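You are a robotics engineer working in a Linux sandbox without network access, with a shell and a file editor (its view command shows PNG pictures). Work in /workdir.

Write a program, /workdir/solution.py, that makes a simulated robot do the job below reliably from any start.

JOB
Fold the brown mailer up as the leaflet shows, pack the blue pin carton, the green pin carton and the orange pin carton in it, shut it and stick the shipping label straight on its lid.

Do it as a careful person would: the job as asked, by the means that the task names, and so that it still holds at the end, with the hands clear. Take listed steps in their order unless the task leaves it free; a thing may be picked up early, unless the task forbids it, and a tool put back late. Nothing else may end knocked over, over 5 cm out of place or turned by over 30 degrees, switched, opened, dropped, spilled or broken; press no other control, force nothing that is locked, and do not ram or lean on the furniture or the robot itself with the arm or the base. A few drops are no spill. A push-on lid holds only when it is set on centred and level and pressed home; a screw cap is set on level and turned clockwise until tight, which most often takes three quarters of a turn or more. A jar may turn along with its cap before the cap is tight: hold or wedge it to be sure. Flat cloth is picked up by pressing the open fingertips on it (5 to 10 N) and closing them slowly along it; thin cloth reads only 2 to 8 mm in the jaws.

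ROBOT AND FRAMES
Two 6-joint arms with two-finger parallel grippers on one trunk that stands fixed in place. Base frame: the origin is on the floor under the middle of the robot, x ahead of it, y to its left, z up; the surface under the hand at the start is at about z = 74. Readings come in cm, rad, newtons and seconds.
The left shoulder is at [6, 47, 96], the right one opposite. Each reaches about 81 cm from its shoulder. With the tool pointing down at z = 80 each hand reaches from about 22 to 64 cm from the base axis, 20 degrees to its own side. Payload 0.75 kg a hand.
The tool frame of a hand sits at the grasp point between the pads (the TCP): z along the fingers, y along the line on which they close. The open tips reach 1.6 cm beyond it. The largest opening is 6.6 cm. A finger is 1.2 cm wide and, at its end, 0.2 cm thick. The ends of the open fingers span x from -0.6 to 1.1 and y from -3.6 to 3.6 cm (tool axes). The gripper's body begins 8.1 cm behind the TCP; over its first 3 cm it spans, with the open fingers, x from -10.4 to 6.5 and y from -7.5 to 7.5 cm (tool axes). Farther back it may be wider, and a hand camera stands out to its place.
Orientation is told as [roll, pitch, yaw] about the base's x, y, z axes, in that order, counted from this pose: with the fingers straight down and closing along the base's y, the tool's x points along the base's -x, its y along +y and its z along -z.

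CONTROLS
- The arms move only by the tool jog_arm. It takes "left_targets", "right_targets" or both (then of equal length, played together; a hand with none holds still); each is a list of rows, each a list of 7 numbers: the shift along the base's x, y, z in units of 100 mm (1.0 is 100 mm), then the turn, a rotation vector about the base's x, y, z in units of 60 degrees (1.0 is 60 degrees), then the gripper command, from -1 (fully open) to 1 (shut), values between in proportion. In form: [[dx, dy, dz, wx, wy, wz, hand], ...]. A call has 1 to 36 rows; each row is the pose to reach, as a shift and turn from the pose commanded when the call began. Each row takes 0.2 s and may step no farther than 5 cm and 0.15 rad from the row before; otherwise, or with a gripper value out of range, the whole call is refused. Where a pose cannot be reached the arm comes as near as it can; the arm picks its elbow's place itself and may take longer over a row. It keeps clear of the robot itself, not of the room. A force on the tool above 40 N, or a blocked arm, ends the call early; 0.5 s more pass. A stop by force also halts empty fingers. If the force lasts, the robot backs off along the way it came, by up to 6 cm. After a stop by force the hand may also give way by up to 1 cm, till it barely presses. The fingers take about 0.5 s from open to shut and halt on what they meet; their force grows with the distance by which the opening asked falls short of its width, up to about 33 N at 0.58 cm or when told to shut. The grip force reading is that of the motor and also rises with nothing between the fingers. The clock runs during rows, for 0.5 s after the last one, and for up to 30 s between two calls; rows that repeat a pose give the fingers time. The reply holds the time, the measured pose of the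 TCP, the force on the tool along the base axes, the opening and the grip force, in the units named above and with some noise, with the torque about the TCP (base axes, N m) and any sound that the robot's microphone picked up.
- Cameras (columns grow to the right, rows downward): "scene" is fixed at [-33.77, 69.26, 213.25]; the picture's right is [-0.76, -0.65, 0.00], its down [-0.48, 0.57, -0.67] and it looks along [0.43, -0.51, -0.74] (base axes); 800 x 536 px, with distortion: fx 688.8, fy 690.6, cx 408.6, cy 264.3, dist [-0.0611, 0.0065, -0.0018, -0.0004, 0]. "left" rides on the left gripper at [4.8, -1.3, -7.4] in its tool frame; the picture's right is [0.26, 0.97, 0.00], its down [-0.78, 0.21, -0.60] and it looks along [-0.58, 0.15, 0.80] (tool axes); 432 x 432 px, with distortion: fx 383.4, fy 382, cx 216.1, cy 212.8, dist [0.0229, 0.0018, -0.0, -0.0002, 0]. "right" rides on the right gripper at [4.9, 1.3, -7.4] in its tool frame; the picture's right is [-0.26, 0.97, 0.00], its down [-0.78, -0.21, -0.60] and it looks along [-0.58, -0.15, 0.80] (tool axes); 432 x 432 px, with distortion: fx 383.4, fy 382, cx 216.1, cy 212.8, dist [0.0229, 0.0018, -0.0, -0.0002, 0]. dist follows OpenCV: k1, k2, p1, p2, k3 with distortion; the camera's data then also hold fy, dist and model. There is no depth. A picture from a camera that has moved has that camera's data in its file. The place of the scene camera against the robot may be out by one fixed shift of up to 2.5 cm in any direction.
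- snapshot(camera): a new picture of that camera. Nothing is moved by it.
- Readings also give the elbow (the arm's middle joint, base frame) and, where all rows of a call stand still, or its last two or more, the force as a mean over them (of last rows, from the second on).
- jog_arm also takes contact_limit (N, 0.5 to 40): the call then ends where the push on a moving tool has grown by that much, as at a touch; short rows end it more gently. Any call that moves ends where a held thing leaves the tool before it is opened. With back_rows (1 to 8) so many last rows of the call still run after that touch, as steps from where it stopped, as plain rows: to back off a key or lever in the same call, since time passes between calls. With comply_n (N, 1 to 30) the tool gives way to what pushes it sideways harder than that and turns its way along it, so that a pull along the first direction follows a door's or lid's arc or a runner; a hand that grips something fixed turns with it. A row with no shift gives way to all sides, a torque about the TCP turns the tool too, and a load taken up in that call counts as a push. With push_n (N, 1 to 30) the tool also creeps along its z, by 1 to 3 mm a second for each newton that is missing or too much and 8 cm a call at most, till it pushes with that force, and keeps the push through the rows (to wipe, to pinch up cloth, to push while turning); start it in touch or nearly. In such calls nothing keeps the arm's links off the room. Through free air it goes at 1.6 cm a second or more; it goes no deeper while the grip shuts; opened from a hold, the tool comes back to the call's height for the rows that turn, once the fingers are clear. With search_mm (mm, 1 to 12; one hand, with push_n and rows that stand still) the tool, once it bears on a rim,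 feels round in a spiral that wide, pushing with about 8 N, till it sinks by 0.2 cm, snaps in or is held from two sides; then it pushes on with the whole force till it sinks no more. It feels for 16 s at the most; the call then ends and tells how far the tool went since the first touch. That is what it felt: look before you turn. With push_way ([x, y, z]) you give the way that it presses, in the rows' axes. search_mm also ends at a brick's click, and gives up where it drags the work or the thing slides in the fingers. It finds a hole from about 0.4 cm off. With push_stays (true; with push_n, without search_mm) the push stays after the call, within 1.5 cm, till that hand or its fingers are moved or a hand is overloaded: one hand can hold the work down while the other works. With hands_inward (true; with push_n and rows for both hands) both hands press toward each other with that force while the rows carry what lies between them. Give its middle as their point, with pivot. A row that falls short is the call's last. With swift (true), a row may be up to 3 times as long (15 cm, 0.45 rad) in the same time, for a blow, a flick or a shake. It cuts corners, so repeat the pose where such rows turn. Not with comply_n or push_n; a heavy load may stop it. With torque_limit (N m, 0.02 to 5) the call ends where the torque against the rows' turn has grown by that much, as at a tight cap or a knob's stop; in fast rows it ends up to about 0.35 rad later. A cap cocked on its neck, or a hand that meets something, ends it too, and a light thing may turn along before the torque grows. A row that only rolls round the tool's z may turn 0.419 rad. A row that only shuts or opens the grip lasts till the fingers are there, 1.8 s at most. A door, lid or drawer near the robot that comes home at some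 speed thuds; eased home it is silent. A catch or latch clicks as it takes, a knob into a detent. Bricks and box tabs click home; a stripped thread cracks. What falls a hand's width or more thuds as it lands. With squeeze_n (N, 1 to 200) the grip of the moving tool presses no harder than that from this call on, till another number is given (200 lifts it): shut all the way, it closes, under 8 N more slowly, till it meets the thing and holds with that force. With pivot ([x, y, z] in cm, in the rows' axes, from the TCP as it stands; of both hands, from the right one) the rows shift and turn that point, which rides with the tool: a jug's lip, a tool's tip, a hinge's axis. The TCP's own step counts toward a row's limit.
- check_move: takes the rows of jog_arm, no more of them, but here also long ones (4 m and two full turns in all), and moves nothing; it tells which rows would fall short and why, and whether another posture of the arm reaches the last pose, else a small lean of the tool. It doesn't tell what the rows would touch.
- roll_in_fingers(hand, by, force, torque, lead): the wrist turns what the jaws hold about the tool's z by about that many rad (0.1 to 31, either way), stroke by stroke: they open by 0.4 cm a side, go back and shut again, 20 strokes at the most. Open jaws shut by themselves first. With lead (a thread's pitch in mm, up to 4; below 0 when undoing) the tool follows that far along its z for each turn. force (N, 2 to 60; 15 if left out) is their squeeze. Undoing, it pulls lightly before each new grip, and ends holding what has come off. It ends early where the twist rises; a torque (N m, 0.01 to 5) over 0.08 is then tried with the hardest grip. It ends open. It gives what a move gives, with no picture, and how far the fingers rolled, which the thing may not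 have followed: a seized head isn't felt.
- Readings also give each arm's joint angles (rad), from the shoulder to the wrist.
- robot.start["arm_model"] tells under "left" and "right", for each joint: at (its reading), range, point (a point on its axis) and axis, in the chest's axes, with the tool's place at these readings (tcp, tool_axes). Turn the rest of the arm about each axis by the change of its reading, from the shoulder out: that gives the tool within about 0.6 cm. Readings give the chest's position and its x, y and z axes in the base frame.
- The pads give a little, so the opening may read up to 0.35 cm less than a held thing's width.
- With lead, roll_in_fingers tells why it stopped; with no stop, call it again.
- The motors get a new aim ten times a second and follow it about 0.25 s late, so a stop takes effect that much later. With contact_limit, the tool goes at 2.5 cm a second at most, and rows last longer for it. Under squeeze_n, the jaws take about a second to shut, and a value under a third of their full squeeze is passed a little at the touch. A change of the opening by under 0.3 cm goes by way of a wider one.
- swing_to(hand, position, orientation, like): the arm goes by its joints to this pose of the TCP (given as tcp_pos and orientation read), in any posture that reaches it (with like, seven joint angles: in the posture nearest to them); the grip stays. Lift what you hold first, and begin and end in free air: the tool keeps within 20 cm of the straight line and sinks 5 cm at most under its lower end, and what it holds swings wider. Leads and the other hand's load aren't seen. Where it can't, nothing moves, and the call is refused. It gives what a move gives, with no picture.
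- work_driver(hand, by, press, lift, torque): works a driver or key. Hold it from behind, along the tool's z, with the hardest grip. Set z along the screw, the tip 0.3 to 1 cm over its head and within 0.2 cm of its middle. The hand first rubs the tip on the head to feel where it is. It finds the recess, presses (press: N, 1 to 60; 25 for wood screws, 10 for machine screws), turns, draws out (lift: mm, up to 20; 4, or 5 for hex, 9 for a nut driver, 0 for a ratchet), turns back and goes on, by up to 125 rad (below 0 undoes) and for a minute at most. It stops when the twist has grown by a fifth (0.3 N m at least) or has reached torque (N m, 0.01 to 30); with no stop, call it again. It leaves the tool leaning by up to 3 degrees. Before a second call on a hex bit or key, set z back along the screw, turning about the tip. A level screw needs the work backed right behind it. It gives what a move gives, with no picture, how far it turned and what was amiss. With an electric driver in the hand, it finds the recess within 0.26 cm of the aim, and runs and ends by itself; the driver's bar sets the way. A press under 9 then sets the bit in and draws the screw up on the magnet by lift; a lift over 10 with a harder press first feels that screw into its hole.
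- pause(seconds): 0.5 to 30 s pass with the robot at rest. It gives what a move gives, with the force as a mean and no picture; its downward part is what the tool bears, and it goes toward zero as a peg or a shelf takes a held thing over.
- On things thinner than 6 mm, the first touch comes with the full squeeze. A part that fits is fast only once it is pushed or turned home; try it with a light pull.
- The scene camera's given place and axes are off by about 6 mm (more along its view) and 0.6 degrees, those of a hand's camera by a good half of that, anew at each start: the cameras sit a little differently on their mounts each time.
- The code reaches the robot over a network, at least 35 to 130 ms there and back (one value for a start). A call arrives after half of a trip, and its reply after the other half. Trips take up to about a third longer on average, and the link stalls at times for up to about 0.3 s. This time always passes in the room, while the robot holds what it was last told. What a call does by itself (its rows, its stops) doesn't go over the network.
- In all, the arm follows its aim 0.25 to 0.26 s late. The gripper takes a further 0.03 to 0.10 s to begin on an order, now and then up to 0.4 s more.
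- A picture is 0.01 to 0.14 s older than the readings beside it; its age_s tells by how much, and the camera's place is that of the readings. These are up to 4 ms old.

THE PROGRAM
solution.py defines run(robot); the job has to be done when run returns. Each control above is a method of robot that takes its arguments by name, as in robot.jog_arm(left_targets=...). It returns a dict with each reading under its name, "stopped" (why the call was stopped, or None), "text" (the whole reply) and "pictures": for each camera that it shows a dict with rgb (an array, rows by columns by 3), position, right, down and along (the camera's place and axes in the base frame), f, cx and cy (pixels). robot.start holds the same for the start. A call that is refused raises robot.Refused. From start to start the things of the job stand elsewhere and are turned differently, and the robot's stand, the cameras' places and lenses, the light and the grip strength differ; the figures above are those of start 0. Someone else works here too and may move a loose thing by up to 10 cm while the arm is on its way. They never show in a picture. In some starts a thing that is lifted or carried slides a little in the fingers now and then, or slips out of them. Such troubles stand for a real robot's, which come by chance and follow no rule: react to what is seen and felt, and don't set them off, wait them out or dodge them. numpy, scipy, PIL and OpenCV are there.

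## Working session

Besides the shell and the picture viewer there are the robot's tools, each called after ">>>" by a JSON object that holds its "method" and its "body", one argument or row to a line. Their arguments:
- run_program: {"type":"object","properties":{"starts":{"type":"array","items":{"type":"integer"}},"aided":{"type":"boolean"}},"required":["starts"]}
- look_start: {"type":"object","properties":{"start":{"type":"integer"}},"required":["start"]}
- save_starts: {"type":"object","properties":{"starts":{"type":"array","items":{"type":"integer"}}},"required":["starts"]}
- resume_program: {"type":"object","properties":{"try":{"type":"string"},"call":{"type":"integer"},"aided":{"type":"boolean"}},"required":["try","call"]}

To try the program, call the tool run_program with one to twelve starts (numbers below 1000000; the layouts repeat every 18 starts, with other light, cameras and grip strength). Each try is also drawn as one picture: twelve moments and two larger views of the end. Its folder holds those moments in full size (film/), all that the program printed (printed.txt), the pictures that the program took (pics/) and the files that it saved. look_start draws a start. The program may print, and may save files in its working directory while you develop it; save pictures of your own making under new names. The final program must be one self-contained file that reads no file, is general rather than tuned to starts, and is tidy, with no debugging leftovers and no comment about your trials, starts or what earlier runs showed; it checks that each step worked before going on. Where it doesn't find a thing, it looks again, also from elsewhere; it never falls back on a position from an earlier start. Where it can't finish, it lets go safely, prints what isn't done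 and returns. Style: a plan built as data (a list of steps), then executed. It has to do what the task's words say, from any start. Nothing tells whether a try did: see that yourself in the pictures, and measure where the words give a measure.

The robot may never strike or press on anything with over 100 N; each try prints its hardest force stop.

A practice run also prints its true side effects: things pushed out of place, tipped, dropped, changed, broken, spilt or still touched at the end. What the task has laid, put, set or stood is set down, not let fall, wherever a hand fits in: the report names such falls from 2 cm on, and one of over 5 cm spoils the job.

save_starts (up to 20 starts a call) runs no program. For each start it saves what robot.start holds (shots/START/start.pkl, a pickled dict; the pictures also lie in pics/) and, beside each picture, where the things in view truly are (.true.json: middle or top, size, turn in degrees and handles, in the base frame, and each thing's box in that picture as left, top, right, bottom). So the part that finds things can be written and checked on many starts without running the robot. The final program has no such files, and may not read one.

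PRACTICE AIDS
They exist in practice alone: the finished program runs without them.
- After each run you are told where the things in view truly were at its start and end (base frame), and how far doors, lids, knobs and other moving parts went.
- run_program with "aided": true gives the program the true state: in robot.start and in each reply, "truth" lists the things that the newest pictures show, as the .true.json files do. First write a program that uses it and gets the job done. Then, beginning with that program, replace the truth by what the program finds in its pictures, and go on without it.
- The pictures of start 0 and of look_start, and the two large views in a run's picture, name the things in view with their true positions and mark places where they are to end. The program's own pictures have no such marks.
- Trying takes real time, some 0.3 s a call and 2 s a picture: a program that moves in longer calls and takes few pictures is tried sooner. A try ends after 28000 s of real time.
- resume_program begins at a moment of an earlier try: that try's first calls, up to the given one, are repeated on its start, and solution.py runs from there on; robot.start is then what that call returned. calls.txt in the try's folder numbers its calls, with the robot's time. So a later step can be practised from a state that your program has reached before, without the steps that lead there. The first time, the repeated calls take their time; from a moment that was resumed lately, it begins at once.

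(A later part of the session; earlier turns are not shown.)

```bash
cd /workdir/dev; cat arms.py; cat model.py; cat dev2.py; cat mk2.py; cat lg.py
```

```text
U, V, UP = np.eye(3)
ZERO = np.zeros(3)
STIFFNESS = np.array([75.0, 265, 227, 70, 108, 15])
PLAY = np.radians([0.3, 0.55, 0.4, 0.17, 0.1, 0.33])
TIP = np.array([0.5, 0, 1.6])
HULL = np.array([(x, s * y, z) for x, y, z in ((0.5, 3.6, 1.6), (2, 7.5, -7), (-2, 7.5, -7), (6.6, 2.5, -7.2), (-10.4, 2.2, -9.6), (-10.4, 2.2, -14.3)) for s in (1, -1)])


class Trouble(Exception):
    """A step cannot go on as planned."""


def jacobian(hand, q):
    T, J = forward(hand, q), np.zeros((6, 6))
    for j in range(6):
        U = forward(hand, q + 1e-5 * np.eye(6)[j])
        spin = U[:3, :3] @ T[:3, :3].T
        J[:, j] = np.r_[(U[:3, 3] - T[:3, 3]) / 100, spin[2, 1], spin[0, 2], spin[1, 0]] / 1e-5
    return J


def sag(hand, q, J):
    """How far each soft joint has to be aimed beyond q to bear the arm's own weight."""
    T, shoulder, elbow, wrist = forward(hand, q, True)
    centre = T[:3, 3] - T[:3, 2] * 10
    torque = np.array([np.cross(centre - o, 7 * UP) @ J[3:, j] for j, o in enumerate([shoulder, shoulder, elbow] + [wrist] * 3)])
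    torque *= [1, 1, 1.4, 1.1, 0.75, 1]
    torque[1] += np.cross(elbow - shoulder, 5.5 * UP) @ J[3:, 1]
    return torque / 100 / [55, 265, 250, 65, 130, 15]


def reachable(hand, T):
    q = inverse(hand, T)
    return q is not None and (q > Q_LOW).all() and (q < Q_HIGH).all()


def roomy(hand, T):
    """Whether the hand takes this pose with ease and clear of the robot's stand."""
    if not reachable(hand, T):
        return False
    q, hull = inverse(hand, T), apply(T, HULL)
    stretch = np.linalg.norm(T[:3, 3] - WRIST * T[:3, 2] - [6, 47 * SIDE[hand], 96])
    return 18 < stretch < 58.5 and 0.3 < q[4] < 2.1 and abs(q[5]) < 2.9 and ((hull[:, 0] > 20.5) | (hull[:, 2] > 84.5)).all()


def joints(hand, T):
    """The joint angles for this pose, or for one close to it."""
    home = unit([6, 47 * SIDE[hand], 96] - T[:3, 3] + WRIST * T[:3, 2])
    for back in np.arange(0, 3, 0.5):
        q = inverse(hand, shifted(T, back * home))
        if q is not None and (q > Q_LOW - 0.1).all() and (q < Q_HIGH + 0.1).all():
            return np.clip(q, Q_LOW, Q_HIGH)
    raise Trouble(f'the {hand} hand cannot reach {T[:3, 3].round(1)}')


def between(A, B, t):
    return pose(A[:3, 3] + t * (B[:3, 3] - A[:3, 3]), turn(t * rotvec(B[:3, :3] @ A[:3, :3].T)) @ A[:3, :3])


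def gap(A, B):
    return np.linalg.norm(A[:3, 3] - B[:3, 3]), np.linalg.norm(rotvec(B[:3, :3] @ A[:3, :3].T))


def tool(along, closing):
    z = unit(along)
    y = unit(np.asarray(closing, float) - z * np.dot(closing, z))
    return np.c_[np.cross(y, z), y, z]


def slant(azimuth, lean, roll, side=1.0):
    """Tool axes: rolled about the vertical, then with the wrist leaning toward the azimuth; mirrored for side -1."""
    return turn(np.radians(lean) * np.array([-sin(side * azimuth), cos(side * azimuth), 0])) @ rz(np.radians(side * roll)) @ DOWN


def tip(point, R, spot=TIP):
    """The tool pose with orientation R that brings this spot of the fingers to the point."""
    return pose(np.asarray(point, float) - R @ spot, R)


def shifted(T, by):
    return pose(T[:3, 3] + by, T[:3, :3])


def way(pose=None, push=None, width=None):
    """A waypoint: tool pose, force to exert there and opening of the jaws; None keeps what was."""
    return pose, push, width


class Arms:
    """Drives both soft arms along waypoints, making up for sag, joint friction and the forces they are to exert."""

    def __init__(self, robot):
        self.robot, self.carrying, self.options = robot, False, {}
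        self.offset = {h: np.zeros(6) for h in HANDS}
        self.bias = {h: np.zeros(6) for h in HANDS}
        self.read(robot.start)
        self.aim = {h: self.at(h) for h in HANDS}
        self.push = {h: ZERO for h in HANDS}
        self.width = {h: min(self.opening(h), 6.6) for h in HANDS}
        self.command = {h: pose(forward(h, q + sag(h, q, jacobian(h, q)))[:3, 3], DOWN) for h, q in self.q.items()}

    def read(self, reply):
        self.reply = reply
        self.raw = {h: pose(reply[h + '_tcp_pos'], from_rpy(reply[h + '_orientation'])) for h in HANDS}
        self.q = {h: inverse(h, self.raw[h]) for h in HANDS}

    def at(self, hand):
        return forward(hand, self.q[hand] + self.offset[hand])

    def opening(self, hand):
        return self.reply[hand + '_grip_width']

    def force(self, hand):
        return np.array(self.reply[hand + '_ft_force'])

    def pause(self, seconds):
        self.read(self.robot.pause(seconds=seconds))

    def go(self, step=3.5, angle=0.12, hold=0, free=False, **paths):
        """Plays the hands' waypoints together, at most step cm and angle rad a row; free moves go swiftly by the joints."""
        if free:
            step, angle = 6.0, 0.24
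            self.bias.update({h: np.zeros(6) for h in paths})
        paths = {h: [way(w) if isinstance(w, np.ndarray) else w for w in (p if isinstance(p, list) else [p])] for h, p in paths.items()}
        now = {h: (self.aim[h], self.push[h], self.width[h]) for h in HANDS}
        rows = {h: [] for h in HANDS}
        for i in range(max(map(len, paths.values()))):
            goal = {h: tuple(a if b is None else np.asarray(b, float) for a, b in zip(now[h], (paths.get(h, [])[i:] or [way()])[0])) for h in HANDS}
            track = {h: self.track(h, now[h][0], goal[h][0], free) for h in HANDS}
            pace = [np.max([gap(track[h](t), track[h](t + 0.25)) for t in (0, 0.25, 0.5, 0.75)], 0) * 4 / [step, angle] for h in HANDS]
            count = int(max(np.max(pace), *(np.linalg.norm(goal[h][1] - now[h][1]) / 6 for h in HANDS)) - 1e-6) + 1
            for h in HANDS:
                (_, f0, w0), (_, f1, w1) = now[h], goal[h]
                rows[h] += [(track[h](t), f0 + t * (f1 - f0), w0 + t * (w1 - w0)) for t in np.arange(1, count + 1) / count]
            now = goal
        commands = {h: self.commands(h, rows[h] + rows[h][-1:] * hold, h in paths) for h in HANDS}
        for h in HANDS:
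            self.aim[h], self.push[h], self.width[h] = now[h]
        for first in range(0, len(commands['left']), 36):
            self.send({h: commands[h][first:first + 36] for h in HANDS}, free)

    @staticmethod
    def track(hand, A, B, by_joints):
        if not by_joints:
            return lambda t: between(A, B, t)
        qa, qb = joints(hand, A), joints(hand, B)

        def at(t):
            return pose(A[:3, 3] + t * (B[:3, 3] - A[:3, 3]), forward(hand, qa + t * (qb - qa))[:3, :3])
        return at

    def commands(self, hand, rows, moving):
        last_q, last_push, play, out = self.q[hand] + self.offset[hand], self.push[hand], np.zeros(6), []
        for T, push, width in rows:
            q = joints(hand, T)
            J = jacobian(hand, q)
            if moving:
                play = np.clip(play + 3 * (q - last_q) + J[:3].T @ (push - last_push) / STIFFNESS, -PLAY, PLAY)
            last_q, last_push = q, push
            lead = play + sag(hand, q, J) + self.bias[hand] + J[:3].T @ push / STIFFNESS
            out.append((forward(hand, q - self.offset[hand] + lead), float(np.clip(1 - width / 3.3, -1, 1))))
        return out

    def send(self, commands, swift, tries=3):
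        targets = {}
        for h, rows in commands.items():
            start = self.command[h]
            targets[h + '_targets'] = [[*map(float, (T[:3, 3] - start[:3, 3]) / 10), *map(float, rotvec(T[:3, :3] @ start[:3, :3].T) / np.radians(60)), grip]
                                       for T, grip in rows]
        self.read(self.robot.jog_arm(**targets, swift=swift, **self.options))
        self.options = {}
        self.command = {h: rows[-1][0] for h, rows in commands.items()}
        stop = self.reply['stopped']
        if stop:
            self.command = {h: self.holding(h) for h in HANDS}
            if 'left the tool' in stop and not self.carrying and tries:
                row = int(re.search(r'row (\d+)', stop + ' row 1').group(1))
                return self.send({h: rows[min(row, len(rows)) - 1:] for h, rows in commands.items()}, True, tries - 1)
            for h in HANDS:
                self.aim[h], self.push[h] = self.at(h), ZERO
            raise Trouble(f'the arms were stopped: {stop}')

    def holding(self, hand):
        """The command under which the arm stays where it is read, with the force that is read."""
        q = self.q[hand]
        J = jacobian(hand, q)
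        return forward(hand, q + sag(hand, q, J) - J.T @ np.r_[self.force(hand), self.reply[hand + '_ft_torque']] / STIFFNESS)

    def settle(self, *hands, within=0.25):
        """Corrects what is left between aim and reading while the hands hang free."""
        off = [h for h in hands if gap(self.at(h), self.aim[h])[0] > within]
        for h in off:
            self.bias[h] = self.bias[h] + 0.75 * (inverse(h, self.aim[h]) - self.offset[h] - self.q[h])
        if off:
            self.go(**{h: self.aim[h] for h in off})


def mirrored(half):
    return half + [(u, -v) for u, v in half[::-1]]


def mailer_panels():
    """Name -> (parent, point on the crease, crease axis, outline) in the flat blank: u toward the lid, v to the left."""
    panels = {
        'base': (None, (0, 0), (0, 1), mirrored([(-5.65, 10.82), (5.65, 10.82)])),
        'front': ('base', (-5.65, 0), (0, 1), mirrored([(-12.95, 10.52), (-5.65, 10.52)])),
        'back': ('base', (5.65, 0), (0, -1), mirrored([(5.65, 10.52), (12.96, 10.52)])),
        'lid': ('back', (12.96, 0), (0, -1), mirrored([(12.96, 9.65), (23.88, 9.65)])),
        'tuck': ('lid', (23.88, 0), (0, -1), mirrored([(23.88, 9.17), (28.2, 9.17), (29.3, 8.88), (30.1, 8.07), (30.4, 6.97)]))}
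    ear = [(5.98, 10.49), (5.98, 15.35), (6.35, 15.73), (11.15, 15.73), (12.55, 13.4), (12.75, 10.49)]
    wing = [(13.25, 9.7), (13.65, 11.15), (14.3, 12.5), (15.2, 13.7), (16.45, 14.85), (18.05, 16.05), (20.95, 16.05), (23.1, 9.7)]
    for hand, s in SIDE.items():
        for name, parent, v0, outline in (
                ('front ear', 'front', 10.49, [(-u, v) for u, v in ear[::-1]]), ('back ear', 'back', 10.49, ear), ('wing', 'lid', 9.7, wing),
                ('outer', 'base', 10.82, [(-5.82, 10.82), (-5.82, 18.13), (5.82, 18.13), (5.82, 10.82)]),
                ('top', hand + ' outer', 18.13, [(-5.4, 18.13), (-5.4, 18.82), (5.4, 18.82), (5.4, 18.13)]),
                ('inner', hand + ' top', 18.82, [(-5.37, 18.82), (-5.12, 25.97), (5.12, 25.97), (5.37, 18.82)])):
            panels[hand + ' ' + name] = (parent, (0, s * v0), (s, 0), [(u, s * v) for u, v in outline][::int(s)])
    return panels


PANELS = mailer_panels()
CARD = 0.3


def panel_frames(folds):
    """For each panel, the motion from the flat blank to its place when the creases stand at these angles (degrees)."""
    frames = {}
    for name, (parent, point, axis, _) in PANELS.items():
        R, p = turn(np.radians(folds.get(name, 0.0)) * np.r_[axis, 0.0]), np.r_[point, CARD / 2]
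        frames[name] = frames.get(parent, np.eye(4)) @ pose(p - R @ p, R)
    return frames


import pickle, builtins, sys, traceback
np.set_printoptions(precision=2,suppress=True,linewidth=200)
_out=open('out.txt','w')
def print(*a,**k): builtins.print(*a,file=_out,flush=True,**k)
SHORT={'front wall':'front','back wall':'back','lid':'lid','tuck flap':'tuck'}
for _s in HANDS:
    for _n,_k in(('outer wall','outer'),('wall top','top'),('inner wall','inner'),('front ear','front ear'),('back ear','back ear'),('lid wing','wing')): SHORT[_s+' '+_n]=_s+' '+_k
ab=lambda k:k if ' ' not in k else k[0].upper()+''.join(w[0] for w in k.split()[1:])
class Tap:
    def __init__(s,robot): s.r=robot; s.start=robot.start; s.Refused=robot.Refused; s.n=0; s.truth={t['name']:t for t in robot.start.get('truth',[])}; s.fresh=set()
    def __getattr__(s,n):
        def f(**k):
            r=getattr(s.r,n)(**k); s.n+=1; s.truth.update({t['name']:t for t in r.get('truth',[])}); s.fresh={t['name'] for t in r.get('truth',[])}
            extra=[l for l in r['text'].split('\n') if l.strip() and not l.startswith(('left_','right_','chest','clock','left joints','right joints','stops so'))]
            if extra and n!='snapshot': print('   !',s.n,extra)
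            return r
        return f
def truth_of(R):
    t=R.truth; m=t.get('brown mailer')
    if m is None: return None,{},set()
    return level(m['centre'][0],m['centre'][1],74.0,(m['yaw']+270)%360-180),{k:t['brown mailer '+n]['now'] for n,k in SHORT.items() if 'brown mailer '+n in t},{k for n,k in SHORT.items() if 'brown mailer '+n in R.fresh}
_go=Arms.go
def go(s,**k):
    fr=sys._getframe(1); name=fr.f_code.co_name
    try: _go(s,**k)
    finally:
        if name not in('photograph','settle'):
            R=s.robot; o=f' .[{R.n}] {name}:{fr.f_lineno-JOB0}'
            for h in HANDS:
                if h in k or s.push[h].any(): o+=f' {h[0]}: e{(s.at(h)[:3,3]-s.aim[h][:3,3]).round(1)} F{s.force(h).round(0)} w{s.opening(h)}'
            B,f,fresh=truth_of(R)
            if B is not None: o+=f" | {B[:2,3]} y{heading(B):.0f} t{R.truth['brown mailer']['tilt']:.0f} "+' '.join(f"{ab(k)}{'=' if k in fresh else '~'}{v:.0f}" for k,v in f.items() if abs(v)>1.5)
            print(o)
Arms.go=go
LOOKS=[]; _locate=Job.locate; _fit=fit_mailer; FITS=[]
def fit_mailer(*a,**k): FITS.append(_fit(*a,**k)); return FITS[-1]
def locate(job,pictures,expected):
    prior=(job.tray,dict(job.folds)); FITS.clear(); ok=_locate(job,pictures,expected); B,f,fresh=truth_of(job.robot); fit=min(FITS,key=lambda f:f.flaw)
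    LOOKS.append(dict(step=job.step,call=job.robot.n,pics=[(p.camera.hand,p.rgb,p.q) for p in pictures],prior=prior,expected=expected,true=(B,f,fresh),ok=ok,fit=tuple(fit._replace(folds=dict(fit.folds)))))
    o=f'LOOK {len(LOOKS)-1} [{job.robot.n}] {"".join(p.camera.hand[0] for p in pictures)} ok={ok} flaw={fit.flaw:.3f} m={fit.matched} sh={fit.share:.2f}'
    if B is None: print(o,fit.tray[:2,3],f'y{heading(fit.tray):.1f}',' '.join(f'{ab(k)}={v:.0f}' for k,v in fit.folds.items() if abs(v)>4)); return ok
    e=fit.tray[:2,3]-B[:2,3]; ey=heading(fit.tray)-heading(B); ef={k:fit.folds[k]-f[k] for k in fresh}
    print(o,f'e{e} y{ey:.1f}',' '.join(f'{ab(k)}={f[k]:.0f}{v:+.0f}' for k,v in sorted(ef.items()) if abs(v)>4 or k in('front','back')))
    if OVERRIDE:
        if not ok or np.linalg.norm(e)>1.2 or abs(ey)>3: job.tray=B; job.folds={**prior[1],**expected,**{k:f[k] for k in fresh}}; print('   OVERRIDE pose'); ok=True
        for k,v in ef.items():
            if abs(job.folds[k]-f[k])>(3 if k=='front' else 8): job.folds[k]=f[k]; print('   OVERRIDE',k)
    return ok
Job.locate=locate
_fb=find_block; BLOCKS=[]
def find_block(pictures,name,size,middle,span):
    T=_fb(pictures,name,size,middle,span); t=TAP.truth.get('shipping label' if name=='label' else name+' pin carton')
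    BLOCKS.append(dict(call=TAP.n,pics=[(p.camera.hand,p.rgb,p.q) for p in pictures],args=(name,size,middle,span),T=T,true=t))
    print('BLOCK',len(BLOCKS)-1,name,None if T is None else (T[:2,3],round(heading(T))),t and (t['centre'],(t['yaw']+90*(name=='label')+90)%180-90,t['tilt'])); return T
_fit_block=fit_block
def fit_block(pictures,name,size,T,*r):
    o=_fit_block(pictures,name,size,T,*r); t=TAP.truth.get(name+' pin carton')
    if r: BLOCKS.append(dict(call=TAP.n,pics=[(p.camera.hand,p.rgb,p.q) for p in pictures],args=(name,size,T),T=o[0],true=t)); print('HOVER',len(BLOCKS)-1,name,T[:2,3],o[0][:2,3],round(heading(o[0])),np.round(o[1:],2),t and (t['centre'],(t['yaw']+90)%180-90))
    return o
def run(robot):
    global TAP
    if RESUME: Camera.__init__=lambda *a:None
    tap=TAP=Tap(robot); job=Job(tap); a=job.arms; marks={}
    if RESUME:
        tap.n,da,dj,dc,tr=pickle.loads(RESUME[1]); a.__dict__.update(da); job.__dict__.update(dj); tap.truth={**tr,**tap.truth}
        for h in HANDS: job.cameras[h].__dict__.update(dc[h])
    def cams(): return {h:{**c.__dict__,'lens':{k:v for k,v in c.lens.items() if k!='rgb'},'open_view':np.asarray(c.open_view).astype(bool)} for h,c in job.cameras.items()}
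    def mark(n):
        marks[n]=pickle.dumps((tap.n,{k:v for k,v in a.__dict__.items() if k not in('robot','reply','raw','q')},{k:v for k,v in job.__dict__.items() if k not in('arms','robot','cameras')},cams(),tap.truth))
        print('==',n,'call',tap.n,'t',a.reply['clock']); job.step=n
    try:
        names=['_'.join([p[0].__name__]+[str(x).replace(' ','') for x in p[1:]]) for p in PLAN]
        names=[n+('' if n not in names[:i] else str(names[:i].count(n)+1)) for i,n in enumerate(names)]
        for n,p in list(zip(names,PLAN))[names.index(RESUME[2]) if RESUME else 0:]:
            mark(n)
            if n==STOP: break
            if not RETRY and p[0] not in(make_room,pack_carton): p[0](job,*p[1:])
            elif not carry_out(job,*p): print('GAVE UP'); break
            if n=='survey': print('lane',job.lane,{h:np.degrees(a.offset[h]).round(1) for h in HANDS})
        else: mark('end')
    except Exception:
        print('FAIL',traceback.format_exc()[-400:]); mark('fail')
    finally: pickle.dump(marks,open('marks.pkl','wb')); pickle.dump((cams(),LOOKS,BLOCKS),open('looks.pkl','wb'))
# python3 mk2.py [override] [retry] [% stop] [@ TRY mark [first]] [+ extra.py]
import sys,pickle,glob
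a=sys.argv[1:]; res=None; stop=None; extra=''
if '+' in a: i=a.index('+'); extra=open(a[i+1]).read(); a=a[:i]+a[i+2:]
if '%' in a: i=a.index('%'); stop=a[i+1]; a=a[:i]+a[i+2:]
if '@' in a:
    i=a.index('@'); t,m=a[i+1],a[i+2]; first=a[i+3] if len(a)>i+3 else m; a=a[:i]
    d=sorted(glob.glob(f'/workdir/runs/{t}')+glob.glob(f'/workdir/runs/{t}_*'))[0]; M=pickle.load(open(d+'/marks.pkl','rb')); res=(m,M[m],first)
    st=list(pickle.loads(M[m])); snaps={int(l.split()[0].rstrip(':.')) for l in open(d+'/calls.txt') if 'snapshot' in l}
    while st[0] in snaps: st[0]-=1
    res=(m,pickle.dumps(tuple(st)),first); print('try',d.split('/')[-1],'call',st[0])
lib=''.join(open(f).read() for f in ['kin.py','arms.py','model.py','see.py'])
open('/workdir/solution.py','w').write(f'RESUME={res!r}; STOP={stop!r}; OVERRIDE={"override" in a}; RETRY={"retry" in a}; JOB0={lib.count(chr(10))+1}\n'+lib+open('job.py').read()+extra+open('dev2.py').read())
# python3 lg.py RUN [fromstep] : compact logs
import sys,glob,re
for d in sorted(glob.glob(f'/workdir/runs/{sys.argv[1]}*')):
    L=open(d+'/out.txt').read().split('\n'); print('#####',d.split('/')[-1]); step=''; last=''; on=len(sys.argv)<3; look=''
    for l in L:
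        if l.startswith('=='): step=l.split()[1]; last=l; on=on or step==sys.argv[2]; continue
        if not on or not l.strip() or l.startswith((' .','  File','    ','lane','FAIL')): continue
        if l.startswith('LOOK'):
            look=l
            if 'ok=True' in l and float(re.search(r'flaw=(\S+)',l).group(1))<0.035: continue
            look=''
        if l.startswith(('BLOCK','HOVER')) and 'None' not in l.split('(')[0]: continue
        if 'OVERRIDE' in l:
            if look: print(step,look[:190]); look=''
            continue
        print(step,l.strip()[:190])
    print(last)
```

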